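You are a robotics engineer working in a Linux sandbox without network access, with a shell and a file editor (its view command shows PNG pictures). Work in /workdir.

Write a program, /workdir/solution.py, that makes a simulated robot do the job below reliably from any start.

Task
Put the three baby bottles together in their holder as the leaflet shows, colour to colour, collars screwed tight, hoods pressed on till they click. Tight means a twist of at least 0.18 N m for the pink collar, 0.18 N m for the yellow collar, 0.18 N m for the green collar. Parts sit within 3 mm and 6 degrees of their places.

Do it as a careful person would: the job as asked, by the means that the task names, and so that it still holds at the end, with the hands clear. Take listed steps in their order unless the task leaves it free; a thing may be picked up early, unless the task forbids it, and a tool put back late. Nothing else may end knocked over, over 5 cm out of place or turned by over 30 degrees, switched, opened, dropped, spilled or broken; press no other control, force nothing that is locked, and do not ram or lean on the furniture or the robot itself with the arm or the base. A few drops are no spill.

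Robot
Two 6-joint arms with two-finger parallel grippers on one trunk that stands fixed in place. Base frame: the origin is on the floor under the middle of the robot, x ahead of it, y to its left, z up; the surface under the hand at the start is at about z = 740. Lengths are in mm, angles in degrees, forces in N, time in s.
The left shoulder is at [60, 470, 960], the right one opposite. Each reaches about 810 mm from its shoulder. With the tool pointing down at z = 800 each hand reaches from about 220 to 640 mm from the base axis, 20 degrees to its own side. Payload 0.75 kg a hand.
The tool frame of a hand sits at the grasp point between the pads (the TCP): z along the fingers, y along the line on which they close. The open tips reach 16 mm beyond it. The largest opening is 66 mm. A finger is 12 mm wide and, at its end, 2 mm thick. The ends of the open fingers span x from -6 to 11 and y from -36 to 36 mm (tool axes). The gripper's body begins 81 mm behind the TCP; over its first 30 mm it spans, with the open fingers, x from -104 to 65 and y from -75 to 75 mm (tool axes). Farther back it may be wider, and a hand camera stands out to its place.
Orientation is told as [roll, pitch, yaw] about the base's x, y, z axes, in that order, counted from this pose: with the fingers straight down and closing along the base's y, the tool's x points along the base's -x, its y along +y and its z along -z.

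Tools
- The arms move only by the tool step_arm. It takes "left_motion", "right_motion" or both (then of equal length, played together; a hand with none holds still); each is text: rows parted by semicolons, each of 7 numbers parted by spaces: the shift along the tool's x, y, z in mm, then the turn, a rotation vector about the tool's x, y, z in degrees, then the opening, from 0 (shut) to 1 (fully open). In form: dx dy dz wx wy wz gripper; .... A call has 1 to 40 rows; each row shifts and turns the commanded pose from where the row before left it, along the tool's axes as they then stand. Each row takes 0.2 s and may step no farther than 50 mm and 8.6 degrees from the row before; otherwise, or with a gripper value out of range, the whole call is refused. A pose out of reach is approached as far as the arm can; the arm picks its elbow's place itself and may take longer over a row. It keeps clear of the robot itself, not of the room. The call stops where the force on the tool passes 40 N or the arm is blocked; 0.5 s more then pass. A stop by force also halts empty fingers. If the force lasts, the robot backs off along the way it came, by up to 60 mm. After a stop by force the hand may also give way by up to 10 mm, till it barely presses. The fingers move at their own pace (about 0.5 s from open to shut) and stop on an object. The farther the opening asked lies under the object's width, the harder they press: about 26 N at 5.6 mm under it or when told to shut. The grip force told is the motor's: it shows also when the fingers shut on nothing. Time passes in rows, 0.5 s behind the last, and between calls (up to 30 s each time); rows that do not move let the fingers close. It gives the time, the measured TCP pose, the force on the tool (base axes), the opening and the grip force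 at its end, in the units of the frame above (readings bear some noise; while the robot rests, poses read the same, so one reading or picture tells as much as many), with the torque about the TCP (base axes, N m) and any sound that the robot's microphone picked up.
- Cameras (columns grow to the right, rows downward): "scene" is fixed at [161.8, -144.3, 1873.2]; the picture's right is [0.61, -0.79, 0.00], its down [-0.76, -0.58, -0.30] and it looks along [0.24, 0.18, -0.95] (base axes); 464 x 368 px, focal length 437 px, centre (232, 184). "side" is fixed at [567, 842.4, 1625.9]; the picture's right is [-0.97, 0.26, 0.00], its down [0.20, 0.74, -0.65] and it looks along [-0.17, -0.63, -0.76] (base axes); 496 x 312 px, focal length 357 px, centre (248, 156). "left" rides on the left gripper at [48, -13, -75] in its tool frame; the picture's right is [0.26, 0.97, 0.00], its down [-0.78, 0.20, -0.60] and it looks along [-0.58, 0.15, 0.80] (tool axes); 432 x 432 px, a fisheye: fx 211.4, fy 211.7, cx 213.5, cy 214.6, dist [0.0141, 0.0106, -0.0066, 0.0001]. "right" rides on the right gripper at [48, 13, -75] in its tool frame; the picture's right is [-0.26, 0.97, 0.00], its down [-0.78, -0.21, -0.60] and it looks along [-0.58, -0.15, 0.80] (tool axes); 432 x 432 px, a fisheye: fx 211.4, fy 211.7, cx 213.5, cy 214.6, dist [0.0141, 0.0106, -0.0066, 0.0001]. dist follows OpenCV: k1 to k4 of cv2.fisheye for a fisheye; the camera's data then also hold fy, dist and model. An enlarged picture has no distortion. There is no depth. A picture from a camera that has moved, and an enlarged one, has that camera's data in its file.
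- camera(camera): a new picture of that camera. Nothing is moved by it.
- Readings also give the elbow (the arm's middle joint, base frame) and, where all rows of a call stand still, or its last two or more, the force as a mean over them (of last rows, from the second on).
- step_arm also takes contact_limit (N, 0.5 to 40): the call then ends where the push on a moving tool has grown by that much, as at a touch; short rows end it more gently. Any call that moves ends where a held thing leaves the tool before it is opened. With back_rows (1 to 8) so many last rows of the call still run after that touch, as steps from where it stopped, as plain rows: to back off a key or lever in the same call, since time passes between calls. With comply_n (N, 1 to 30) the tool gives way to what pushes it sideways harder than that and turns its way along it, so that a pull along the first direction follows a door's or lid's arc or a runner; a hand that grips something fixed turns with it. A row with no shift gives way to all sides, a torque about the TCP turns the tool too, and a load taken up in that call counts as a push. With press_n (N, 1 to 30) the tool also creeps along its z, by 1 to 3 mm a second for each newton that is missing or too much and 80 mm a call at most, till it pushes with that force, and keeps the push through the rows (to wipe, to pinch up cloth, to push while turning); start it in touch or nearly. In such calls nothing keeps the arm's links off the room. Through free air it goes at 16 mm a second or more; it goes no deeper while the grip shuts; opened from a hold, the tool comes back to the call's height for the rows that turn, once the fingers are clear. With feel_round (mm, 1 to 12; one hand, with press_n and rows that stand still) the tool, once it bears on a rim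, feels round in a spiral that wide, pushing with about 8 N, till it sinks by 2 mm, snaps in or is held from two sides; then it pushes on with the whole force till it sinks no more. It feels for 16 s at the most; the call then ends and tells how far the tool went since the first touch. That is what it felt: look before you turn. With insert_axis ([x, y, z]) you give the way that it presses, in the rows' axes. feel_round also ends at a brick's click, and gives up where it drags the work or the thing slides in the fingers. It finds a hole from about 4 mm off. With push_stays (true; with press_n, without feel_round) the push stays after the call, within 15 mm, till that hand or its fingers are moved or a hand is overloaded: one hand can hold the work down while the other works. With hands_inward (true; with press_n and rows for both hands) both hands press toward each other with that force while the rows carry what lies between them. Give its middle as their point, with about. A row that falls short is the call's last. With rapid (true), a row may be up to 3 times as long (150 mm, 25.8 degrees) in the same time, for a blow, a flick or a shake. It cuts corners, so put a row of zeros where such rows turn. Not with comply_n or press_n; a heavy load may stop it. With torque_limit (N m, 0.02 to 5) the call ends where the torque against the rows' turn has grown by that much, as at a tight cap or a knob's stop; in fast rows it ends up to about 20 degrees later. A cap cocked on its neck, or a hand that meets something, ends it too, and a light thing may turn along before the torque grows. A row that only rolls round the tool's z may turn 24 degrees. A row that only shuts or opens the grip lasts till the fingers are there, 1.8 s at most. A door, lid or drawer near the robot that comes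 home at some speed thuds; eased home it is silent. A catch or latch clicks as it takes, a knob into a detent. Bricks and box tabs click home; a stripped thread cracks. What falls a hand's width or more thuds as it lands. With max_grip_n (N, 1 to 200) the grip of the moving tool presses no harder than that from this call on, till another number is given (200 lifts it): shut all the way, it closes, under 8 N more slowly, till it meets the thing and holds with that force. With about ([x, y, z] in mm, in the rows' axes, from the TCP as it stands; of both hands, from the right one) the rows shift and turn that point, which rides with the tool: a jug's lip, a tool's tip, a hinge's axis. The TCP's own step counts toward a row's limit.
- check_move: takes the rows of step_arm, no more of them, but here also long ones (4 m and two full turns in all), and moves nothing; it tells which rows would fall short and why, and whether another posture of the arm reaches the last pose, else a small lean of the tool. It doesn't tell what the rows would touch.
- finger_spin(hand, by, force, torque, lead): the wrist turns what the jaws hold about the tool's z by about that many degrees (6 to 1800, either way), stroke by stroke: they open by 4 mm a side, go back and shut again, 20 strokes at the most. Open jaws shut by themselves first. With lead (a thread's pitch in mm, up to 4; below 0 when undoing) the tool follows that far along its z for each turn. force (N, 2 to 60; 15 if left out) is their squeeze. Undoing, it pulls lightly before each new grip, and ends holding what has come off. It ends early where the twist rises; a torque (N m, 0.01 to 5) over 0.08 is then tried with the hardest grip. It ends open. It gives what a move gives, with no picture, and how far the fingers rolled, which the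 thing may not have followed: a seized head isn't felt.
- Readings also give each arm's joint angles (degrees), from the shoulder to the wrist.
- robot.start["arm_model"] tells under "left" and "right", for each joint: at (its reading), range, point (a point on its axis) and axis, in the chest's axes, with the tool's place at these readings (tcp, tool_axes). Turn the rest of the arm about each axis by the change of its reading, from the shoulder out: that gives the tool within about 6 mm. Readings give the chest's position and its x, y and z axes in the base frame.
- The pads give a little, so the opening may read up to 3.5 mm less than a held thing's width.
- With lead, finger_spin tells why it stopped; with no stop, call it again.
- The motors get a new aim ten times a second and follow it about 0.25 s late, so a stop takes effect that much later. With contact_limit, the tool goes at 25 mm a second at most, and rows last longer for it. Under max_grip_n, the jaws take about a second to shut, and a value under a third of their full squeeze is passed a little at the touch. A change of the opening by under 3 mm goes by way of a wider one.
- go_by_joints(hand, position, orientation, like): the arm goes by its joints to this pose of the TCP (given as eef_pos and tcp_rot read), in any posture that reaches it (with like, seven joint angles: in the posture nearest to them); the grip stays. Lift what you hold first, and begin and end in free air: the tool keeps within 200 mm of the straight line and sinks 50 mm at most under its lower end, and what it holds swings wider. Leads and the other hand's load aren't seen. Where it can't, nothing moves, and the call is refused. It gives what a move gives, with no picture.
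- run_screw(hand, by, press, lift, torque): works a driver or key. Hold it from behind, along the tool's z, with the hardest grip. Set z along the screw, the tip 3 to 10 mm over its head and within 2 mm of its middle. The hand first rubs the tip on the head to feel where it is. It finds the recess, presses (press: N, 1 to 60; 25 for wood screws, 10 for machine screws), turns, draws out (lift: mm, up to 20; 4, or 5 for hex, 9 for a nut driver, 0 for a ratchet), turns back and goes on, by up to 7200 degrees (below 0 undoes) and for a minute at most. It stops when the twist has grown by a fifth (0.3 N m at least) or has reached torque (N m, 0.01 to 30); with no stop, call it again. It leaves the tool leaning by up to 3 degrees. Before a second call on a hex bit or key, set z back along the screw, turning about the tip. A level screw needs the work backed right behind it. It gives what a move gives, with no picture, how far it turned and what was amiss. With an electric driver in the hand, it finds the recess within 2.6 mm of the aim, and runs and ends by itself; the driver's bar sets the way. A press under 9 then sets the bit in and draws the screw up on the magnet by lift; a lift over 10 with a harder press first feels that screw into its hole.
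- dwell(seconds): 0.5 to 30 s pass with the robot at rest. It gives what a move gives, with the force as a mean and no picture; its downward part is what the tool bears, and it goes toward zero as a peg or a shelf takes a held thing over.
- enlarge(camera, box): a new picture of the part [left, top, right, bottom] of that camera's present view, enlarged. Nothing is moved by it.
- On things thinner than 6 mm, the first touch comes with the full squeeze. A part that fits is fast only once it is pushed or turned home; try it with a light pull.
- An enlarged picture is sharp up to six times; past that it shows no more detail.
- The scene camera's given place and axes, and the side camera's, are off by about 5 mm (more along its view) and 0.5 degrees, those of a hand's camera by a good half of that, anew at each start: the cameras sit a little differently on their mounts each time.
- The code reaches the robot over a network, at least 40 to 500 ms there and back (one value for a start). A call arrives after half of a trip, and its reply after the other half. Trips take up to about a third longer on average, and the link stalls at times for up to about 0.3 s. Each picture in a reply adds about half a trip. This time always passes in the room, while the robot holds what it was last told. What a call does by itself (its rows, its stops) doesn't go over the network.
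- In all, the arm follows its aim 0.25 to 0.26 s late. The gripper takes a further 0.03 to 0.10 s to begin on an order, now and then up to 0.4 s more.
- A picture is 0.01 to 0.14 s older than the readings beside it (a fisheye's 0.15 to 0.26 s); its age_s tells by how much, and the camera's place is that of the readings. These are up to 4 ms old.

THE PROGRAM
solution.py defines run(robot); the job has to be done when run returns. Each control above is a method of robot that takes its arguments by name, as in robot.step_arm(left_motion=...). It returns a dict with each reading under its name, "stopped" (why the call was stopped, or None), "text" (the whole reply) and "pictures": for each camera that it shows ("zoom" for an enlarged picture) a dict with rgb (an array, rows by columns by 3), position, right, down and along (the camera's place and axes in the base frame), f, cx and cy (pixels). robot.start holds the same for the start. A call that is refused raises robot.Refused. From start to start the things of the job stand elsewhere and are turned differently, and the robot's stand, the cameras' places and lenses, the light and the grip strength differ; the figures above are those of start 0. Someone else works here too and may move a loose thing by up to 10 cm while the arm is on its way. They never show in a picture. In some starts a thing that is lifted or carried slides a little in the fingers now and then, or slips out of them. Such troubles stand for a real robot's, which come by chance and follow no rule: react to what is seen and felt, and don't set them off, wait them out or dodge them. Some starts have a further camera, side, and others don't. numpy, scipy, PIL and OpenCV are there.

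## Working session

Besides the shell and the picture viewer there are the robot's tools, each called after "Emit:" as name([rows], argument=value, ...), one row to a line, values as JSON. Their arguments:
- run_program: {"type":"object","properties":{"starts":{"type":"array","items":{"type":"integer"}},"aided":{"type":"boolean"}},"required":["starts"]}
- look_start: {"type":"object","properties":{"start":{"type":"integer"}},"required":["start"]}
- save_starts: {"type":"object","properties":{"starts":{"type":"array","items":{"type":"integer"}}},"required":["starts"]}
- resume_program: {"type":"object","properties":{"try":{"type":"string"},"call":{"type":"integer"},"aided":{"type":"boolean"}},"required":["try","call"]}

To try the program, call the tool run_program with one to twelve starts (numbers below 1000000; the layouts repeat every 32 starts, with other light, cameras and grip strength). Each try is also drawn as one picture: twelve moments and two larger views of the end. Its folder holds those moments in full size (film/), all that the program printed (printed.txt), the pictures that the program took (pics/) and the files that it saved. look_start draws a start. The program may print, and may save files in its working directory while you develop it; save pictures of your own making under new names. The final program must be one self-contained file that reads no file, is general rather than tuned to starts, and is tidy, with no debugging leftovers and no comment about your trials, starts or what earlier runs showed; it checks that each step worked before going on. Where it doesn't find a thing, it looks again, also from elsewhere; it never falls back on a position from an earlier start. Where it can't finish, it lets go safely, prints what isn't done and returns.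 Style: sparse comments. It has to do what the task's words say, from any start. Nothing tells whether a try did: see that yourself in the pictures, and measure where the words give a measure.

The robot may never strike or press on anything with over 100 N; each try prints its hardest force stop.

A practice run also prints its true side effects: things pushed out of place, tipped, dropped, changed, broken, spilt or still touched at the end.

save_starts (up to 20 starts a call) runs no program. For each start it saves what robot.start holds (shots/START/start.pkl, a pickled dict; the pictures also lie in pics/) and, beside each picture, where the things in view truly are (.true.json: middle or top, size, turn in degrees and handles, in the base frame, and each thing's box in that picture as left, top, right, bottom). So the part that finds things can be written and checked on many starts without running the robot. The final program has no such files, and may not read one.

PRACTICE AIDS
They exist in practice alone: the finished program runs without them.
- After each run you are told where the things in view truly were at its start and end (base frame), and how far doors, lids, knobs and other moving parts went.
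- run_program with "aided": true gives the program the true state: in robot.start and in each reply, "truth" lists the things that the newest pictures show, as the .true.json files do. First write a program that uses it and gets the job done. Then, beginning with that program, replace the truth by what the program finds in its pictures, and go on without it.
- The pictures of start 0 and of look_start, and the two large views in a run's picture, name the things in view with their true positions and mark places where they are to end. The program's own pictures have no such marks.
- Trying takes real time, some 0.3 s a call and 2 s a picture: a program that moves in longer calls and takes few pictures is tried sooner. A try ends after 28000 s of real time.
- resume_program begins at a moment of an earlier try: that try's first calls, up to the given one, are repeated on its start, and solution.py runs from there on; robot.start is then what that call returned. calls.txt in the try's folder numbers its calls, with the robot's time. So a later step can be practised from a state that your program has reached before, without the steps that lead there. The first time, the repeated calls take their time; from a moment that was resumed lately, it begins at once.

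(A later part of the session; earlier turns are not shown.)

```bash
cd /workdir; d=$(ls -d runs/* | tail -1); cut -c1-420 $d/trace.txt; ls $d
```

```text
[3] fingers left 0.88 [-2.9  1.8  0.8 -0.  -0.  -0. ]
[3] seen 5.34 pr:0.91/81 yr:0.95/70 gr:0.87/86  t:0.66/71  v:0.80/61 pc:0.83/62 ph:1.00/65 yc:0.87/121 gc:0.49/124 gh:0.90/51
[5] fingers left 0.73 [-2.9  1.9  0.7  0.   0.1  0. ]
[5] seen 0.63 pr:0.84/94 yr:0.93/94 gr:0.81/68  t:0.92/38  v:0.92/30  t:0.92/44 pc:0.79/50 ph:0.98/50 yc:0.81/117 yh:0.81/47 gc:0.72/108 gh:0.96/26
[7] seen 0.45 pr:0.87/95 yr:0.92/97 gr:0.78/88 pb:0.57/50 yb:0.71/54  v:0.85/59 gb:0.79/45  v:0.68/67 yc:0.83/121 gc:0.83/24 gh:1.00/37
[9] seen 0.29 yr:0.86/43 gr:0.84/84 pb:0.72/24  v:0.55/25  t:0.59/76 gb:0.78/73  v:0.77/72 ph:0.99/68 yc:0.82/99 yh:0.56/14 gc:0.76/119 gh:0.96/49
[9] [-0.2 -0.1  0.5  0.2  2.2 -0.1 -0.1  0.1  0.1  9.7  0.5 -0.7  0.1  0.1 -2.7  1.8  0.7 -0.  -0.1  0. ]
[9] [('pink ring', array([-0.9,  0.4,  0.3])), ('yellow ring', array([-0.5,  0.4,  0.2])), ('green ring', array([-0.4,  0.4,  0.2])), ('pink bottle', array([-0.4, -0.2, -0.1])), ('vent', array([-1. ,  0.3, -0. ])), ('teat', array([-0.7,  0.3, -0. ])), ('yellow bottle', array([-0.4, -2.1, -0. ])), ('vent', array([-0.1,  1. , -0. ])), ('teat', array([-0.3, -0.9,  0.1])), ('green bottle', array([-0.7, -0.2, -0.1])), ('v
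[13] seen 0.38 pb:0.95/71 yb:0.82/200
[13] pick yellow bottle [466.3 761.3 739.7] [('bottle holder', [520.0, 300.0, 759.0], -90.0, 0), ('yellow bottle', [467.0, 762.0, 792.0], -67.0, 0)]
[19] settled 5 [-0.9  1.  -1.5] [ 0.1  0.3 -0.4]
[20] grip 37.1 32.7 moved [0.6 0.8 0.7]
[22] inhand 0.75 208 moved [-1.4 -0.7 -1. ] tilt [ 0.4 -0.9 -0. ] mid [466.1 762.9 812. ] [('bottle holder', [520.0, 300.0, 759.0], -90.0, 0), ('yellow bottle', [466.0, 763.0, 812.0], -67.0, 1)]
[26] inhand 0.72 211 moved [-0.2 -0.5 -0.3] tilt [ 0.4 -0.2  0. ] mid [518.3 299.  846.7] [('bottle holder', [520.0, 300.0, 759.0], -90.0, 0), ('yellow bottle', [519.0, 299.0, 846.0], -122.0, 1)]
[26] seen 0.22 pr:0.92/117 yr:0.93/72 gr:0.77/98  v:0.86/48  v:0.93/13 ph:1.00/68 gc:0.79/44
[32] settled 5 [ 0.9 -0.1  1.6] [0.2 0.  0.2]
[33] inhand 0.66 212 moved [ 0.3  0.5 -0.2] tilt [-0.4  0.1 -0. ] mid [520.1 300.6 836.1] [('bottle holder', [520.0, 300.0, 759.0], -90.0, 0), ('yellow bottle', [521.0, 301.0, 836.0], -122.0, 1)]
[33] base [519.3 300.2 740.4] F [-6.1, 2.8, 0.8]
[34]   >> step_arm stopped in row 13 (left hand): the force on the tool changed by as much as was asked; the commanded pose now lies on the row's line, as far along as the tool got
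[34] stopped: stopped in row 13 (left hand): the force on the tool changed by as much as was asked; the commanded pose now lies on the row's line, as far along as the tool got [1.3, -0.9, 3.7]
[34] down stopped in row 13 (left hand): the force on the tool changed by as much as was asked; the commanded pose now lies on the row's line, as far along as the tool got [ 1.7 -1.6  0.6] F [1.3, -0.9, 3.7]
[35] inhand 0.81 206 moved [-0.1  0.6  0.5] tilt [-0.4  0.1 -0. ] mid [521.4 299.  804.4] [('bottle holder', [520.0, 300.0, 759.0], -90.0, 0), ('yellow bottle', [521.0, 299.0, 804.0], -123.0, 1)]
[36] opened, moved [-0.8 -0.  -0.2]
[38] seen 0.21 pr:0.88/112 yr:0.92/72 gr:0.83/94 yb:0.71/188  v:0.82/58  v:0.93/13  t:0.87/15 ph:0.96/67 gc:0.73/42 gh:1.00/42
[38] released yellow bottle [520.8 299.8 751.9] [('bottle holder', [520.0, 300.0, 759.0], -90.0, 0), ('yellow bottle', [521.0, 300.0, 804.0], -123.0, 0)]
[43] seen 0.22 pr:0.91/127 pb:0.81/45  v:0.93/17 gb:0.76/171  v:0.76/99 yc:0.64/112 gc:0.71/31
[43] pick vent [407.5 425.5 740.3] [('bottle holder', [520.0, 300.0, 759.0], -90.0, 0), ('green bottle', [407.0, 508.0, 792.0], -76.0, 0), ('vent tube', [408.0, 425.0, 774.0], 153.0, 0)]
[46] settled 2 [ 0.5  0.1 -0.1] [-0.  -0.1  0.2]
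[47] grip 37.2 33.1 moved [-0.4 -0.6 -0.2]
[49] inhand 0.69 105 moved [ 1.  -0.1  0.7] tilt [ 0.5  0.9 -0. ] mid [405.3 425.2 793.7] [('bottle holder', [520.0, 300.0, 759.0], -90.0, 0), ('vent tube', [406.0, 425.0, 794.0], 153.0, 0)]
[53] inhand 0.74 104 moved [-0.5 -0.9 -0.1] tilt [ 0.9 -0.4 -0. ] mid [521.5 298.7 904.7] [('bottle holder', [520.0, 300.0, 759.0], -90.0, 0), ('yellow bottle', [521.0, 300.0, 804.0], -123.0, 0), ('vent tube', [521.0, 299.0, 905.0], 139.0, 1)]
[53] seen 0.2 pr:0.85/101 yr:0.93/67 gr:0.76/100 yb:0.70/144  v:0.87/60  t:0.91/41 ph:0.95/62 gc:0.73/56
[54] settled 0 [-0.3  0.2  0.5] [-0. -0.  0.]
[55] inhand 0.73 105 moved [-0.1 -0.4  0.2] tilt [ 0.4 -0.1 -0. ] mid [520.8 299.7 894. ] [('bottle holder', [520.0, 300.0, 759.0], -90.0, 0), ('yellow bottle', [521.0, 300.0, 804.0], -123.0, 0), ('vent tube', [521.0, 300.0, 894.0], 139.0, 1)]
[55] base [521.  299.8 751.7] F [1.2, -0.5, 2.0]
[56]   >> step_arm stopped in row 24 (left hand): the force on the tool changed by as much as was asked; the commanded pose now lies on the row's line, as far along as the tool got
[56] stopped: stopped in row 24 (left hand): the force on the tool changed by as much as was asked; the commanded pose now lies on the row's line, as far along as the tool got [-0.1, 0.3, 3.4]
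[56] down stopped in row 24 (left hand): the force on the tool changed by as much as was asked; the commanded pose now lies on the row's line, as far along as the tool got [ 1.4 -1.4 -1.3] F [-0.1, 0.3, 3.4]
[57] inhand 0.72 102 moved [-0.   0.5  0.5] tilt [-0.8  0.3  0. ] mid [523.  298.3 833.8] [('bottle holder', [520.0, 300.0, 759.0], -90.0, 0), ('yellow bottle', [521.0, 299.0, 804.0], -122.0, 1), ('vent tube', [522.0, 299.0, 835.0], 139.0, 2)]
[58] opened, moved [-0.1 -0.5 -0. ]
[60] seen 0.2 pr:0.89/106 yr:0.92/71 gr:0.81/95 yb:0.74/125  v:0.87/60  v:0.78/79  t:0.89/18 ph:1.00/64 gc:0.68/41 gh:1.00/40
[60] released vent [521.6 299.9 799.6] [('bottle holder', [520.0, 300.0, 759.0], -90.0, 0), ('yellow bottle', [520.0, 300.0, 804.0], -122.0, 0), ('vent tube', [521.0, 300.0, 834.0], 139.0, 0)]
[65] seen 0.22 pr:0.73/35  t:0.93/39  t:0.61/146  t:0.90/45 pc:0.65/57 ph:1.00/70 yc:0.68/171 yh:0.71/72 gc:0.75/90
[65] pick teat [299.3 205.1 740.1] [('bottle holder', [520.0, 300.0, 759.0], -90.0, 0), ('teat', [299.0, 206.0, 759.0], 64.0, 0), ('green collar', [381.0, 215.0, 752.0], 51.0, 0)]
[71] settled 5 [ 0.2 -0.3  1.2] [0.2 0.3 0.2]
[72] grip 25.7 33.3 moved [0.4 0.1 0.1]
[74] inhand 0.8 105 moved [-0.3  0.3 -1.2] tilt [-1.2  0.2 -0. ] mid [299.4 204.5 778.5] [('bottle holder', [520.0, 300.0, 759.0], -90.0, 0), ('teat', [299.0, 205.0, 778.0], 64.0, 2)]
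[78] inhand 0.78 107 moved [0.2 0.1 0.6] tilt [ 0.5  0.7 -0. ] mid [522.2 296.4 903.3] [('bottle holder', [520.0, 300.0, 759.0], -90.0, 0), ('yellow bottle', [520.0, 300.0, 804.0], -122.0, 0), ('teat', [521.0, 296.0, 904.0], 91.0, 1), ('vent tube', [521.0, 300.0, 834.0], 139.0, 0)]
[78] seen 0.2 pr:0.88/116 yr:0.93/75 gr:0.78/115 yb:0.77/129  v:0.83/40  v:0.67/16  t:0.85/20 ph:0.97/67 gc:0.76/45
[81] settled 2 [0.3 0.2 0.3] [0.  0.1 0.3]
[82] inhand 0.79 107 moved [-0.1 -0.   0.3] tilt [ 0.1 -0.1  0. ] mid [521.6 299.8 894. ] [('bottle holder', [520.0, 300.0, 759.0], -90.0, 0), ('yellow bottle', [520.0, 300.0, 804.0], -122.0, 0), ('teat', [521.0, 299.0, 895.0], 91.0, 1), ('vent tube', [521.0, 300.0, 834.0], 139.0, 0)]
[82] base [521.3 299.6 751.9] F [-8.0, 3.6, -0.4]
[83]   >> step_arm stopped in row 7 (left hand): the force on the tool changed by as much as was asked; the commanded pose now lies on the row's line, as far along as the tool got
[83] stopped: stopped in row 7 (left hand): the force on the tool changed by as much as was asked; the commanded pose now lies on the row's line, as far along as the tool got [-5.5, 2.2, 0.2]
[83] down stopped in row 7 (left hand): the force on the tool changed by as much as was asked; the commanded pose now lies on the row's line, as far along as the tool got [-0.9 -0.8 -1.6] F [-5.5, 2.2, 0.2]
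[84] inhand 0.75 108 moved [ 0.1 -0.   0.2] tilt [ 0.2  2.2 -0. ] mid [521.  298.6 882.3] [('bottle holder', [520.0, 300.0, 759.0], -90.0, 0), ('yellow bottle', [520.0, 300.0, 804.0], -123.0, 0), ('teat', [520.0, 298.0, 884.0], 90.0, 1), ('vent tube', [519.0, 299.0, 834.0], 139.0, 0)]
[85] opened, moved [-0.4  0.3  0.1]
[87] seen 0.2 pr:0.87/101 yr:0.94/67 gr:0.80/93 yb:0.78/109  v:0.89/60  t:0.57/144 gb:0.95/12  v:0.02/17  t:0.89/46 ph:0.98/62 yh:0.71/12 gc:0.69/70 gh:1.00/44
[87] released teat [521.5 298.5 863.1] [('bottle holder', [520.0, 300.0, 759.0], -90.0, 0), ('yellow bottle', [521.0, 300.0, 804.0], -123.0, 0), ('teat', [521.0, 299.0, 883.0], 91.0, 0), ('vent tube', [520.0, 299.0, 834.0], 139.0, 0)]
[92] seen 0.2 yr:0.91/92 gr:0.73/111 yb:0.46/65 gb:0.90/34 ph:0.94/34 yc:0.65/254 gc:0.75/74 gh:0.97/34
[92] pick yellow collar [350.  302.3 740.2] [('bottle holder', [520.0, 300.0, 759.0], -90.0, 0), ('yellow collar', [350.0, 303.0, 752.0], -15.0, 0), ('green collar', [381.0, 215.0, 752.0], 51.0, 0)]
[98] settled 5 [ 1.4 -0.9 -0.2] [-0.3 -0.2 -0.1]
[99] grip 51.2 32.2 moved [-0.7  0.8 -0.2]
[101] inhand 0.59 247 moved [ 0.3  0.3 -0.3] tilt [ 0.1  0.3 -0. ] mid [350.2 302.8 772.8] [('bottle holder', [520.0, 300.0, 759.0], -90.0, 0), ('yellow collar', [350.0, 303.0, 773.0], -15.0, 1)]
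[105] inhand 0.7 251 moved [-0.3  0.1  1.2] tilt [-0.  -0.3  0. ] mid [521.8 300.  930.9] [('bottle holder', [520.0, 300.0, 759.0], -90.0, 0), ('yellow bottle', [521.0, 300.0, 804.0], -123.0, 0), ('teat', [521.0, 299.0, 883.0], 91.0, 0), ('vent tube', [520.0, 299.0, 834.0], 139.0, 0), ('yellow collar', [521.0, 300.0, 933.0], -5.0, 1)]
[105] seen 0.19 pr:0.85/104 yr:0.92/70 gr:0.78/103 yb:0.83/101  v:0.87/60  t:0.87/23 gb:0.98/12  t:0.88/38 ph:0.98/63 gc:0.70/59
[108] settled 2 [0.1 0.1 0.3] [-0.2 -0.   0.2]
[109] inhand 0.73 248 moved [-0.   0.1  0.1] tilt [-0.2  0.1  0. ] mid [521.3 299.8 920.9] [('bottle holder', [520.0, 300.0, 759.0], -90.0, 0), ('yellow bottle', [521.0, 300.0, 804.0], -123.0, 0), ('teat', [521.0, 299.0, 883.0], 91.0, 0), ('vent tube', [520.0, 299.0, 834.0], 139.0, 0), ('yellow collar', [520.0, 300.0, 923.0], -5.0, 0)]
[109] base [521.1 299.6 752.3] F [10.7, -4.6, 0.5]
[110]   >> step_arm stopped in row 18 (left hand): the force on the tool changed by as much as was asked; the commanded pose now lies on the row's line, as far along as the tool got
[110] stopped: stopped in row 18 (left hand): the force on the tool changed by as much as was asked; the commanded pose now lies on the row's line, as far along as the tool got [-5.3, 1.8, -0.6]
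[110] down stopped in row 18 (left hand): the force on the tool changed by as much as was asked; the commanded pose now lies on the row's line, as far along as the tool got [-1.3  0.  18.4] F [-5.3, 1.8, -0.6]
[111] inhand 0.65 247 moved [ 0.3 -0.2 -1.3] tilt [ 0.2  0.  -0. ] mid [519.5 299.6 878.4] [('bottle holder', [520.0, 300.0, 759.0], -90.0, 0), ('yellow bottle', [521.0, 300.0, 804.0], -123.0, 0), ('teat', [520.0, 299.0, 883.0], 90.0, 0), ('vent tube', [520.0, 300.0, 834.0], 138.0, 0), ('yellow collar', [519.0, 300.0, 879.0], -5.0, 0)]
[112] calls 112
calls.txt
film
film.png
log.pkl
pics
printed.txt
solution.py
trace.txt
v0003_cal.jpg
v0005_cal.jpg
v0007_cal.jpg
v0009_cal.jpg
v0013_pre.jpg
v0022_held.jpg
v0026_over.jpg
v0033_near.jpg
v0035_down.jpg
v0038_after.jpg
v0043_pre.jpg
v0049_held.jpg
v0053_over.jpg
v0055_near.jpg
v0057_down.jpg
v0060_after.jpg
v0065_pre.jpg
v0074_held.jpg
v0078_over.jpg
v0082_near.jpg
v0084_down.jpg
v0087_after.jpg
v0092_pre.jpg
v0101_held.jpg
v0105_over.jpg
v0109_near.jpg
v0111_down.jpg
```

```bash
cd /workdir && ls && ls src dev runs && wc -l src/*.py dev/*.py && cat src/a_geo.py
```

```text
__pycache__
dev
pics
runs
shots
solution.py
src
start0
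dev:
build.sh
cal1.pkl
cal1.py
cal2.py
cal3.py
colstat.py
dbg.py
exp1.py
fing.py
fing2.py
fing3.py
geo0.py
mont.py
zooms.pkl

runs:
002_start0
004_start0
005_start0
005_start1
005_start4
005_start9
006_start0
007_start0
007_start4
008_start10
008_start5
009_start3

src:
a_geo.py
b_view.py
c_arm.py
d_world.py
  162 src/a_geo.py
  159 src/b_view.py
  205 src/c_arm.py
  156 src/d_world.py
   18 dev/cal1.py
   60 dev/cal2.py
   32 dev/cal3.py
   17 dev/colstat.py
   46 dev/dbg.py
   88 dev/exp1.py
   34 dev/fing.py
   15 dev/fing2.py
   50 dev/fing3.py
  169 dev/geo0.py
   12 dev/mont.py
 1223 total
"""Assemble three baby bottles in their holder: bottles, vent tubes, teats, collars, hoods."""
import itertools

import cv2
import numpy as np
from scipy import ndimage
from scipy.spatial.transform import Rotation

TABLE = 740.0
UP = np.array([0.0, 0.0, 1.0])
DOWN = np.diag([-1.0, 1.0, -1.0])
COLOURS = ('pink', 'yellow', 'green')


# ---------------------------------------------------------------- geometry

def unit(v):
    return v / (np.linalg.norm(v, axis=-1, keepdims=True) + 1e-12)


def norm(v):
    return np.linalg.norm(v, axis=-1)


def ramp(x, lo, hi):
    return np.clip((x - lo) / (hi - lo), 0, 1)


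def turn(v):
    """Rotation matrix of a rotation vector in degrees."""
    return Rotation.from_rotvec(np.radians(v)).as_matrix()


def turn_of(R):
    return np.degrees(Rotation.from_matrix(R).as_rotvec())


def rot_y(a):
    return turn(np.multiply.outer(a, [0.0, 1.0, 0.0]))


def rot_z(a):
    return turn(np.multiply.outer(a, UP))


def angle(a, b):
    return np.degrees(np.arccos(np.clip(np.sum(a * b, -1), -1, 1)))


def align(a, b):
    """The shortest rotation that takes direction a to direction b."""
    axis = np.cross(a, b)
    if norm(axis) < 1e-6:
        axis = np.cross(a, [0.6, 0.8, 0.0])
    return turn(unit(axis) * angle(a, b))


def heading(a):
    return np.array([np.cos(np.radians(a)), np.sin(np.radians(a)), 0.0])


def bearing(v):
    return np.degrees(np.arctan2(v[..., 1], v[..., 0]))


class Shape:
    """A solid of revolution; the profile (r, z) runs from the axis outward, up and back."""

    def __init__(self, profile):
        self.profile = p = np.array(profile, float)
        self.sides = np.roll(p, -1, 0) - p
        self.normals = unit(self.sides[:, ::-1] * [1, -1])
        self.radius, self.height = p.max(0)
        self.span = np.hypot(self.radius, self.height / 2)
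        mask = np.zeros((int(self.height * 4) + 9, int(self.radius * 4) + 9), np.uint8)
        corners = np.where(p[:, :1] == 0, p - [2, 0], p) + [0, 1]
        cv2.fillPoly(mask, [np.round(corners * 64).astype(np.int32)], 1, shift=4)
        self.mask = cv2.erode(mask, np.ones((3, 3), np.uint8)) > 0
        field = np.pad(mask[::4, ::4] > 0, ((60, 60), (0, 60)))
        self.field = ndimage.distance_transform_edt(~field) - ndimage.distance_transform_edt(field)

    def contains(self, P):
        i = np.clip((P[..., 2] + 1) * 4 + 0.5, 0, self.mask.shape[0] - 1).astype(int)
        j = np.clip(np.hypot(P[..., 0], P[..., 1]) * 4 + 0.5, 0, self.mask.shape[1] - 1).astype(int)
        return self.mask[i, j]

    def distance(self, P):
        i = np.clip(P[..., 2] + 61.5, 0, self.field.shape[0] - 1).astype(int)
        j = np.clip(np.hypot(P[..., 0], P[..., 1]) + 0.5, 0, self.field.shape[1] - 1).astype(int)
        return self.field[i, j]

    def outline(self, eye, step):
        """Rows of point, tangent and outward normal along the contours seen from eye."""
        rho, facing = np.hypot(eye[0], eye[1]) + 1e-6, np.arctan2(eye[1], eye[0])
        rows = []
        for (r, z), side, before, n in zip(self.profile, self.sides, np.roll(self.normals, 1, 0), self.normals):
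            if r > 0 and before[0] * n[1] > before[1] * n[0]:
                a = np.linspace(0, 2 * np.pi, max(12, int(2 * np.pi * r / step)), endpoint=False)
                sight = np.c_[rho * np.cos(a) - r, np.full(len(a), eye[2] - z)]
                a = a[(sight @ before) * (sight @ n) < 0] + facing
                c, s, one, m = np.cos(a), np.sin(a), np.ones(len(a)), before + n
                rows.append(np.c_[r * c, r * s, z * one, -s, c, 0 * one, m[0] * c, m[0] * s, m[1] * one])
            count = int(norm(side) / step + 0.5)
            if n[0] > 0.05 and count:
                limb = (n[0] * r - n[1] * (eye[2] - z)) / (n[0] * rho)
                q = [r, z] + side * ((np.arange(count) + 0.5) / count)[:, None]
                for a in facing + np.arccos(limb) * np.array([1, -1]) if abs(limb) < 1 else ():
                    plane = np.array([[np.cos(a), np.sin(a), 0], UP])
                    rows.append(np.c_[q @ plane, np.tile(np.r_[side @ plane, n @ plane], (count, 1))])
        return np.vstack(rows)


SHAPES = {
    'ring': Shape([(0, 12), (33, 12), (33, 36.5), (32, 37.8), (29, 37.8), (27.8, 36.2), (27.8, 13), (0, 13)]),
    'bottle': Shape([(0, 0), (25, 0), (27, 2), (27, 75), (25.5, 81), (20.5, 87), (20, 92), (20, 99),
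                     (19.3, 104), (17, 104), (17, 88), (0, 88)]),
    'vent': Shape([(0, 0), (4.4, 0), (4.4, 39), (14.5, 48), (14.5, 54), (19.4, 54), (19.4, 63), (9, 63),
                   (9, 68), (0, 68)]),
    'teat': Shape([(0, 0), (19.5, 0), (19.5, 2.5), (13.5, 2.5), (13.7, 11), (11.9, 17), (7.9, 21), (5.3, 25),
                   (5.2, 29), (5.7, 33.3), (4.2, 36.8), (0, 38.2)]),
    'collar': Shape([(22, 0), (26.8, 0), (27, 14.5), (25, 17.5), (23, 17.5), (23, 23.5), (21.8, 24.8),
                     (14.6, 24.8), (14.6, 22.5), (22, 22.5)]),
    'hood': Shape([(0, 0), (26.5, 0), (26.5, 28), (24.3, 38.6), (19.2, 45.3), (13.9, 47.4), (8, 48.7), (0, 49)]),
}
RING_PITCH = 88.0


class Solid:
    """A shape with a colour at a pose; p is the middle of its foot."""

    def __init__(self, kind, colour, p, R=None):
        self.kind, self.colour, self.shape = kind, colour, SHAPES[kind]
        self.p = np.array(p, float)
        self.R = np.eye(3) if R is None else R

    @property
    def axis(self):
        return self.R[:, 2]

    @property
    def middle(self):
        return self.p + self.axis * self.shape.height / 2

    @property
    def tint(self):
        return {'bottle': 'white', 'vent': 'blue', 'teat': 'amber'}.get(self.kind, self.colour)

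    def at(self, p, R=None):
        return Solid(self.kind, self.colour, p, self.R if R is None else R)

    def distance(self, X):
        return self.shape.distance((X - self.p) @ self.R)

    def hides(self, X, eye):
        span = self.shape.span
        sight = unit(eye - X)
        t = np.sum((self.middle - X) * sight, 1)
        near = (norm(X + t[:, None] * sight - self.middle) < span) & (t > -span)
        if near.any():
            ts = np.maximum(t[near, None] + np.linspace(-span, span, int(span * 1.5)), 1.5)
            near[near] = self.shape.contains((X[near, None] + ts[..., None] * sight[near, None] - self.p) @ self.R).any(1)
        return near
```

```bash
cd /workdir && cat src/b_view.py
```

```text
# ---------------------------------------------------------------- pictures

def likeness(c, tint):
    """How much RGB values (0 to 1) look like a tint, from 0 to 1."""
    R, G, B = c[..., 0], c[..., 1], c[..., 2]
    S = R + G + B + 0.06
    if tint == 'green':
        return ramp((G - np.maximum(R, B)) / S, 0.0, 0.06)
    if tint == 'blue':
        return ramp((B - R) / S, 0.13, 0.22)
    if tint == 'pink':
        return ramp((R - G) / S, 0.06, 0.12) * ramp((B - G) / (np.abs(R - G) + 0.02), -0.25, -0.05)
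    if tint == 'yellow':
        return ramp((G - B) / S, 0.14, 0.21) * ramp((R - G) / S, -0.06, 0.0)
    if tint == 'amber':
        return ramp((G - B) / S, 0.12, 0.18) * ramp((R - G) / S, 0.02, 0.07) * ramp(R, 0.15, 0.35)
    if tint == 'white':
        return ramp(np.abs(R - B) / S, 0.17, 0.10) * ramp(S, 0.6, 1.0)
    return ramp(c.max(-1), 0.3, 0.18) * ramp(np.ptp(c, axis=-1), 0.09, 0.05)


class View:
    """A picture with its camera, pinhole or fisheye."""

    def __init__(self, picture):
        self.rgb = picture['rgb'].astype(np.float32) / 255
        self.p = np.array(picture['position'], float)
        u, _, vt = np.linalg.svd(np.array([picture['right'], picture['down'], picture['along']], float).T)
        self.R = u @ vt
        self.dist = picture.get('dist')
        self.f = np.array([picture['f'], picture.get('fy', picture['f'])])
        self.c = np.array([picture['cx'], picture['cy']]) - (0.5 if self.dist is None else 0.0)
        self.blind = np.zeros(self.rgb.shape[:2], np.uint8)
        if self.dist is not None:
            self.blind[:] = 1
            cv2.circle(self.blind, (int(self.c[0]), int(self.c[1])), int(self.f[0] * 1.08), 0, -1)

    def project(self, X):
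        c = (X - self.p) @ self.R
        if self.dist is None:
            return c[..., :2] / np.maximum(c[..., 2:], 1e-3) * self.f + self.c
        r = norm(c[..., :2])[..., None] + 1e-9
        t = np.minimum(np.arctan2(r, c[..., 2:]), 1.6)
        return c[..., :2] / r * t * np.polyval([*self.dist[::-1], 1], t * t) * self.f + self.c

    def sees(self, uv):
        h, w = self.blind.shape
        u, v = np.clip(uv[..., 0], 0, w - 1).astype(int), np.clip(uv[..., 1], 0, h - 1).astype(int)
        return (u > 2) & (v > 2) & (u < w - 4) & (v < h - 4) & (self.blind[v, u] == 0)

    def pixel_size(self, X):
        return norm(X - self.p) / self.f[0]

    def contour(self, rows):
        """Pixels and outward picture normals of outline rows."""
        X = rows[:, :3]
        uv = self.project(X)
        n = unit(self.project(X + 0.1 * unit(rows[:, 3:6])) - uv)[:, ::-1] * [1, -1]
        outward = self.project(X + 0.1 * unit(rows[:, 6:])) - uv
        return X, uv, n * np.sign(np.sum(n * outward, 1))[:, None]

    def outline(self, solid, others):
        step = max(1.2, 2.5 * self.pixel_size(solid.middle))
        rows = solid.shape.outline((self.p - solid.p) @ solid.R, step)
        rows = (rows.reshape(-1, 3) @ solid.R.T).reshape(-1, 9) + np.r_[solid.p, np.zeros(6)]
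        rows = rows[self.sees(self.project(rows[:, :3]))]
        sight = unit(solid.middle - self.p)
        for other in [solid] + [o for o in others if o is not solid]:
            offset = other.middle - self.p
            if len(rows) and norm(np.cross(offset, sight)) < solid.shape.span * 1.6 + other.shape.span:
                rows = rows[~other.hides(rows[:, :3], self.p)]
        return self.contour(rows)

    def edges(self, X, uv, n, tint, reach):
        """For each contour point: pixels to the nearest fitting edge, its strength, and pixels per mm."""
        s = np.arange(-reach - 2, reach + 2.01, 0.5)
        line = (uv[:, None] + s[None, :, None] * n[:, None]).astype(np.float32)
        c = np.clip(cv2.remap(self.rgb, line[..., 0], line[..., 1], cv2.INTER_CUBIC), 0, 1)
        s, inner, outer = s[4:-4], c[:, :-8], c[:, 8:]
        step = norm(c[:, 6:-2] - c[:, 2:-6])
        contrast = step / (0.15 + (inner + outer).mean(2))
        score = np.minimum(contrast, 0.5 + 0.1 * contrast) * np.exp(-0.5 * (s / reach) ** 2)
        score *= (0.05 + likeness(inner, tint)) * (1.15 - likeness(outer, tint))
        peak = (step[:, 1:-1] >= step[:, :-2]) & (step[:, 1:-1] > step[:, 2:])
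        score = score[:, 1:-1] * peak
        k, i = np.arange(len(uv)), score.argmax(1)
        a, b, c = step[k, i], step[k, i + 1], step[k, i + 2]
        offset = s[i + 1] + 0.5 * np.clip(0.5 * (a - c) / (a - 2 * b + c - 1e-9), -0.5, 0.5)
        slope = np.stack([np.sum((self.project(X + 0.05 * e) - uv) * n, 1) / 0.05 for e in np.eye(3)], 1)
        return offset, ramp(score[k, i], 0.02, 0.15), slope


def robust_step(J, offset, weight, information, pull, reach):
    """One Gauss-Newton step that discounts stray edges; gives the step, the information and the misfits."""
    x = np.zeros(J.shape[1])
    for scale in (reach, reach / 2, reach / 4):
        misfit = offset - J @ x
        w = weight / (1 + (misfit / max(scale, 0.8)) ** 2) ** 2
        H = J.T @ (J * w[:, None]) + information
        x = np.linalg.solve(H, J.T @ (w * offset) + pull)
    return x, H, offset - J @ x


def point_weight(count):
    """Errors along one outline are alike, so many points count for no more than a few dozen."""
    return min(1.0, 40 / count) / 0.4 ** 2


def fit(views, solid, others, shift, tilt=0.0, reaches=(8, 5, 3, 2, 2), pivot=None):
    """Move a copy of solid onto its edges in the views, about as far as shift (mm) and tilt (degrees) allow.

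    Gives the copy, the share of its outline that lies on edges, and the number of outline points.
    """
    solid = solid.at(solid.p)
    pivot = solid.shape.height / 2 if pivot is None else pivot
    information = np.diag(1 / np.r_[np.ones(3) * shift, np.ones(3) * tilt + 1e-3, 0.3] ** 2)
    total = np.zeros(7)
    for reach in reaches:
        centre = solid.p + solid.axis * pivot
        found = []
        for view in views:
            X, uv, n = view.outline(solid, others)
            if len(X) > 5:
                offset, strength, slope = view.edges(X, uv, n, solid.tint, reach)
                found.append(np.c_[slope, np.radians(np.cross(X - centre, slope)), np.ones(len(X)), offset, strength])
        if not found:
            return solid, 0.0, 0
        J, offset, strength = np.split(np.vstack(found), [7, 8], axis=1)
        offset, strength = offset[:, 0], strength[:, 0]
        x, _, misfit = robust_step(J, offset, strength * point_weight(len(J)), information, -information @ total, reach)
        total[:6] += x[:6]
        solid.R = turn(x[3:6]) @ solid.R
        solid.p = centre + x[:3] - solid.axis * pivot
    return solid, float(np.mean(strength * (np.abs(misfit) < 1.2))), len(J)


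class Filter:
    """One Gaussian estimate of all calibrations and of the parts' places."""

    def __init__(self):
        self.x, self.P = np.zeros(0), np.zeros((0, 0))

    def add(self, value, sigma):
        index = len(self.x) + np.arange(len(sigma))
        self.x = np.r_[self.x, np.zeros(len(sigma))]
        self.P = np.pad(self.P, (0, len(sigma)))
        self.reset(index, value, sigma)
        return index

    def reset(self, index, value, sigma):
        self.x[index] = value
        self.P[index, :] = self.P[:, index] = 0
        self.P[index, index] = np.square(sigma)

    def loosen(self, index, ways):
        """Admit unknown motion of the entries; each row of ways is one way of moving."""
        self.P[np.ix_(index, index)] += ways.T @ ways
```

```bash
cd /workdir && cat src/c_arm.py
```

```text
# ---------------------------------------------------------------- arms

UPPER_ARM, FOREARM, HAND, CRANK = 305.9, 300.0, 200.0, 11.31
JOINT_LO = np.array([-150, -95, 26, -100, 20, -168])
JOINT_HI = np.array([150, 67, 168, 100, 120, 168])
OPEN = 66.0
TIP_X, TIP_Z = 3.2, 15.3
CAMERA_PLAY = np.array([0.35, 0.35, 0.35, 0.08, 0.08, 0.08])


class Trouble(Exception):
    """A step did not work."""


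def finger_edges(width):
    """Outline rows of both fingertips in the tool frame."""
    rows = []
    for a, b, normal, count in (((7, 0, 15), (-0.7, 0, 15), (0, -1, 1), 6),
                                ((-2.3, 0, 12), (-10.1, 0, -25), (-1, -1, 0), 12),
                                ((8.6, 2.7, 12), (13.4, 12.8, -12), (1, 0, 1), 12)):
        points = np.linspace(a, b, count) + [0, width / 2, 0]
        rows.append(np.c_[points, np.tile(np.r_[np.subtract(b, a), normal], (count, 1))])
    rows = np.vstack(rows)
    return np.vstack([rows, rows * np.tile([1, -1, 1], 3)])


def finger_slices():
    """(z, least x, greatest x, thickness) down a finger."""
    return [(15.3, -1.7, 8, 1.5), (5, -3.8, 10, 6), (-8, -6.5, 12.7, 11.5), (-22, -9.5, 15.5, 17),
            (-40, -13, 21, 25), (-55, -16, 32, 36), (-78, -16, 32, 36)]


def hand_points(width):
    """Points on the fingers, the gripper's body, its motor and the wrist, in the tool frame."""
    points = [(x, side * (width / 2 + t), z) for z, lo, hi, thick in finger_slices()
              for x in (lo, (lo + hi) / 2, hi) for t in (0, thick) for side in (1, -1)]
    points += itertools.product((-30, 0, 30), (-75, -50, -25, 0, 25, 50, 75), (-81, -105))
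    points += itertools.product((45, 65), (-30, 0, 30), (-72, -105))
    points += itertools.product((-104, -80, -55), (-25, 0, 25), (-95, -130))
    points += itertools.product((-35, 35), (-40, 40), (-150, -200))
    return np.array(points, float)


class Arm:
    """One arm: its kinematics, its calibration against the cameras, and motion that allows for joint friction."""

    def __init__(self, robot, side, estimate):
        self.robot, self.side, self.estimate = robot, side, estimate
        self.sign = 1 if side == 'left' else -1
        self.shoulder = np.round(np.add(robot.start['arm_model'][side]['point'][1], robot.start['chest position']), -1)
        # joint offsets, sag, base shift and lean, camera shift and turn
        sigma = [1.2, 0.8, 0.8, 3, 2, 3.5] + [0.3, 0.3, 0.2] + [5, 5, 3, 0.3, 0.3] + [3, 3, 3, 0.25, 0.25, 0.25]
        self.index = estimate.add(0, sigma)
        self.grip, self.held, self.slack = 1.0, None, np.zeros(6)
        self.read(robot.start)
        picture = View(robot.start['pictures'][side])
        self.mount = np.array([48, -12.5 * self.sign, -75]), self.forward(self.q)[1].T @ picture.R

    # kinematics as the motors read them

    def chain(self, q):
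        """Joint axes, points on them, and the tool's pose."""
        base = rot_z(q[0])
        fore = base @ rot_y(q[1] + q[2])
        wrist = fore @ rot_z(q[3]) @ rot_y(q[4])
        elbow = self.shoulder + UPPER_ARM * (base @ rot_y(q[1] + CRANK))[:, 2]
        centre = elbow + FOREARM * fore[:, 2]
        axes = np.array([UP, base[:, 1], base[:, 1], fore[:, 2], wrist[:, 1], wrist[:, 2]])
        points = np.array([self.shoulder, self.shoulder, elbow, centre, centre, centre])
        return axes, points, centre + HAND * wrist[:, 2], wrist @ rot_z(q[5])

    def forward(self, q):
        return self.chain(q)[2:]

    def inverse(self, p, R):
        w = p - HAND * R[..., 2] - self.shoulder
        reach, lean = norm(w), angle(unit(w), UP)
        bend = np.arccos(np.clip((reach ** 2 - UPPER_ARM ** 2 - FOREARM ** 2) / (2 * UPPER_ARM * FOREARM), -1, 1))
        upper = lean - np.degrees(np.arctan2(FOREARM * np.sin(bend), UPPER_ARM + FOREARM * np.cos(bend)))
        fore = upper + np.degrees(bend)
        M = np.swapaxes(rot_z(bearing(w)) @ rot_y(fore), -1, -2) @ R
        wrist = np.arctan2(M[..., 1, 2], M[..., 0, 2]), np.arccos(M[..., 2, 2]), np.arctan2(M[..., 2, 1], -M[..., 2, 0])
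        return np.stack([bearing(w), upper - CRANK, fore - upper + CRANK, *np.degrees(wrist)], -1)

    # kinematics as they truly are

    @staticmethod
    def loads(q):
        upper, fore, hand = np.sin(np.radians([q[..., 1] + CRANK, q[..., 1] + q[..., 2], q[..., 1] + q[..., 2] + q[..., 4]]))
        return np.stack([upper + 0.6 * fore + 0.2 * hand, fore + 0.3 * hand, hand], -1)

    def joint_error(self, q, k):
        error = np.zeros_like(q) + k[:6]
        error[..., [1, 2, 4]] += k[6:9] * self.loads(q)
        return error

    def pose_at(self, q, k=None):
        k = self.estimate.x[self.index] if k is None else k
        p, R = self.forward(q + self.joint_error(q, k))
        lean = turn([k[12], k[13], 0])
        return self.shoulder + k[9:12] + lean @ (p - self.shoulder), lean @ R

    def pose(self):
        return self.pose_at(self.q)

    def joints_for(self, p, R):
        k = self.estimate.x[self.index]
        lean = turn([k[12], k[13], 0])
        q = self.inverse(self.shoulder + (p - self.shoulder - k[9:12]) @ lean, lean.T @ R)
        return q - self.joint_error(q, k)

    def margin(self, p, R):
        """Degrees left to the nearest joint limit; below zero where the pose is out of reach."""
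        q = self.joints_for(p, R)
        return np.minimum(q - JOINT_LO, JOINT_HI - q).min(-1)

    def camera(self, k):
        """The camera's pose, and how it shifts and turns with each calibration entry."""
        p, R = self.pose_at(self.q, k)
        eye = p + R @ (self.mount[0] + k[14:17])
        axes, points, _, _ = self.chain(self.q + self.joint_error(self.q, k))
        joints = np.c_[np.radians(np.cross(axes, eye - points)), axes]
        level, none = np.eye(3)[:2], np.zeros((3, 3))
        ways = np.vstack([joints, joints[[1, 2, 4]] * self.loads(self.q)[:, None], np.c_[np.eye(3), none],
                          np.c_[np.radians(np.cross(level, eye - self.shoulder)), level], np.c_[R.T, none], np.c_[none, R.T]])
        return eye, R @ turn(k[17:20]) @ self.mount[1], ways.T

    # motion

    def read(self, reply):
        self.reply = reply
        R = Rotation.from_euler('xyz', reply[self.side + '_tcp_rot'], degrees=True).as_matrix() @ DOWN
        self.q = self.inverse(np.array(reply[self.side + '_eef_pos']), R)
        self.width = reply[self.side + '_width']
        return reply

    def aim(self, q, slack):
        """The command under which the joints come to rest at q; slack is the way each last moved."""
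        reach = UPPER_ARM * np.sin(np.radians(q[1] + CRANK)) + FOREARM * np.sin(np.radians(q[1] + q[2]))
        sag = np.array([0, 0.21 - 0.00275 * reach, -0.47, 0, 0, 0])
        return q + sag + slack * np.array([0.1, 0.0017 * reach, 0.44, 0.18, 0.22, 0.15])

    def send(self, rows, **options):
        text = ';'.join(' '.join('%.3f' % v for v in row) for row in rows)
        return self.read(self.robot.step_arm(**{self.side + '_motion': text}, **options))

    def follow(self, path, rest=0, **options):
        """Run along joint positions, one a row; gives the reason if the arm was stopped."""
        rows, slacks, last, slack = [], [], self.q, self.slack
        p, R = self.forward(self.aim(last, slack))
        for q in path:
            slack = np.where(np.abs(q - last) > 0.02, np.sign(q - last), slack)
            p1, R1 = self.forward(self.aim(q, slack))
            parts = int(max(norm(p1 - p) / 49, norm(turn_of(R.T @ R1)) / 8.5)) + 1
            part = turn_of(R.T @ R1) / parts
            for i in range(parts):
                rows.append([*((R @ turn(part * i)).T @ (p1 - p) / parts), *part, self.grip])
                slacks.append(slack)
            p, R, last = p1, R1, q
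        rows += [[0, 0, 0, 0, 0, 0, self.grip]] * rest
        slacks += [slack] * rest
        for i in range(0, len(rows), 40):
            stopped = self.send(rows[i:i + 40], **options)['stopped']
            self.slack = slacks[i:i + 40][-1]
            if stopped:
                note('stopped:', stopped, self.reply[self.side + '_contact_force'])  #DBG
                return stopped
        return None

    def line(self, p, R, pace=20.0, start=None):
        """Joint positions along a straight line of the true tool."""
        p0, R0 = start or self.pose()
        swing = turn_of(R @ R0.T)
        count = int(max(norm(p - p0) / pace, norm(swing) / 6)) + 1
        s = np.arange(1, count + 1)[:, None] / count
        return list(self.joints_for(p0 + s * (p - p0), turn(s * swing) @ R0))

    def settle(self, p, R, within=0.7, tries=5):
        """Creep onto a pose; gives the distance that is left."""
        goal = self.joints_for(p, R)
        for attempt in range(tries + 1):
            p1, R1 = self.pose()
            left = norm(p1 - p)
            if attempt == tries or (left < within and norm(turn_of(R @ R1.T)) < within):
                note('settled', attempt, np.round(p1 - p, 1), np.round(turn_of(R1 @ R.T), 1))  #DBG
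                return left
            off = np.abs(goal - self.q) > within * np.array([0.06, 0.07, 0.09, 0.2, 0.17, 0.5])
            self.follow([np.where(off, goal, self.q)])

    def set_grip(self, opening, **options):
        self.grip = float(np.clip(opening / OPEN, 0, 1))
        return self.send([[0, 0, 0, 0, 0, 0, self.grip]], **options)

    def cover(self, view):
        """Mark the pixels that this hand's own fingers hide."""
        p, R = self.pose()
        slices = finger_slices()
        for side, pair in itertools.product((1, -1), zip(slices, slices[1:])):
            corners = [(x, side * (self.width / 2 + t), z) for z, lo, hi, thick in pair for x in (lo, hi) for t in (0, thick)]
            hull = cv2.convexHull(np.round(view.project(p + np.array(corners) @ R.T)).astype(np.int32))
            cv2.fillConvexPoly(view.blind, hull, 1)
        view.blind[int(view.c[1] + 0.8 * view.f[1]):] = 1
        view.blind = cv2.dilate(view.blind, np.ones((5, 5), np.uint8))
```

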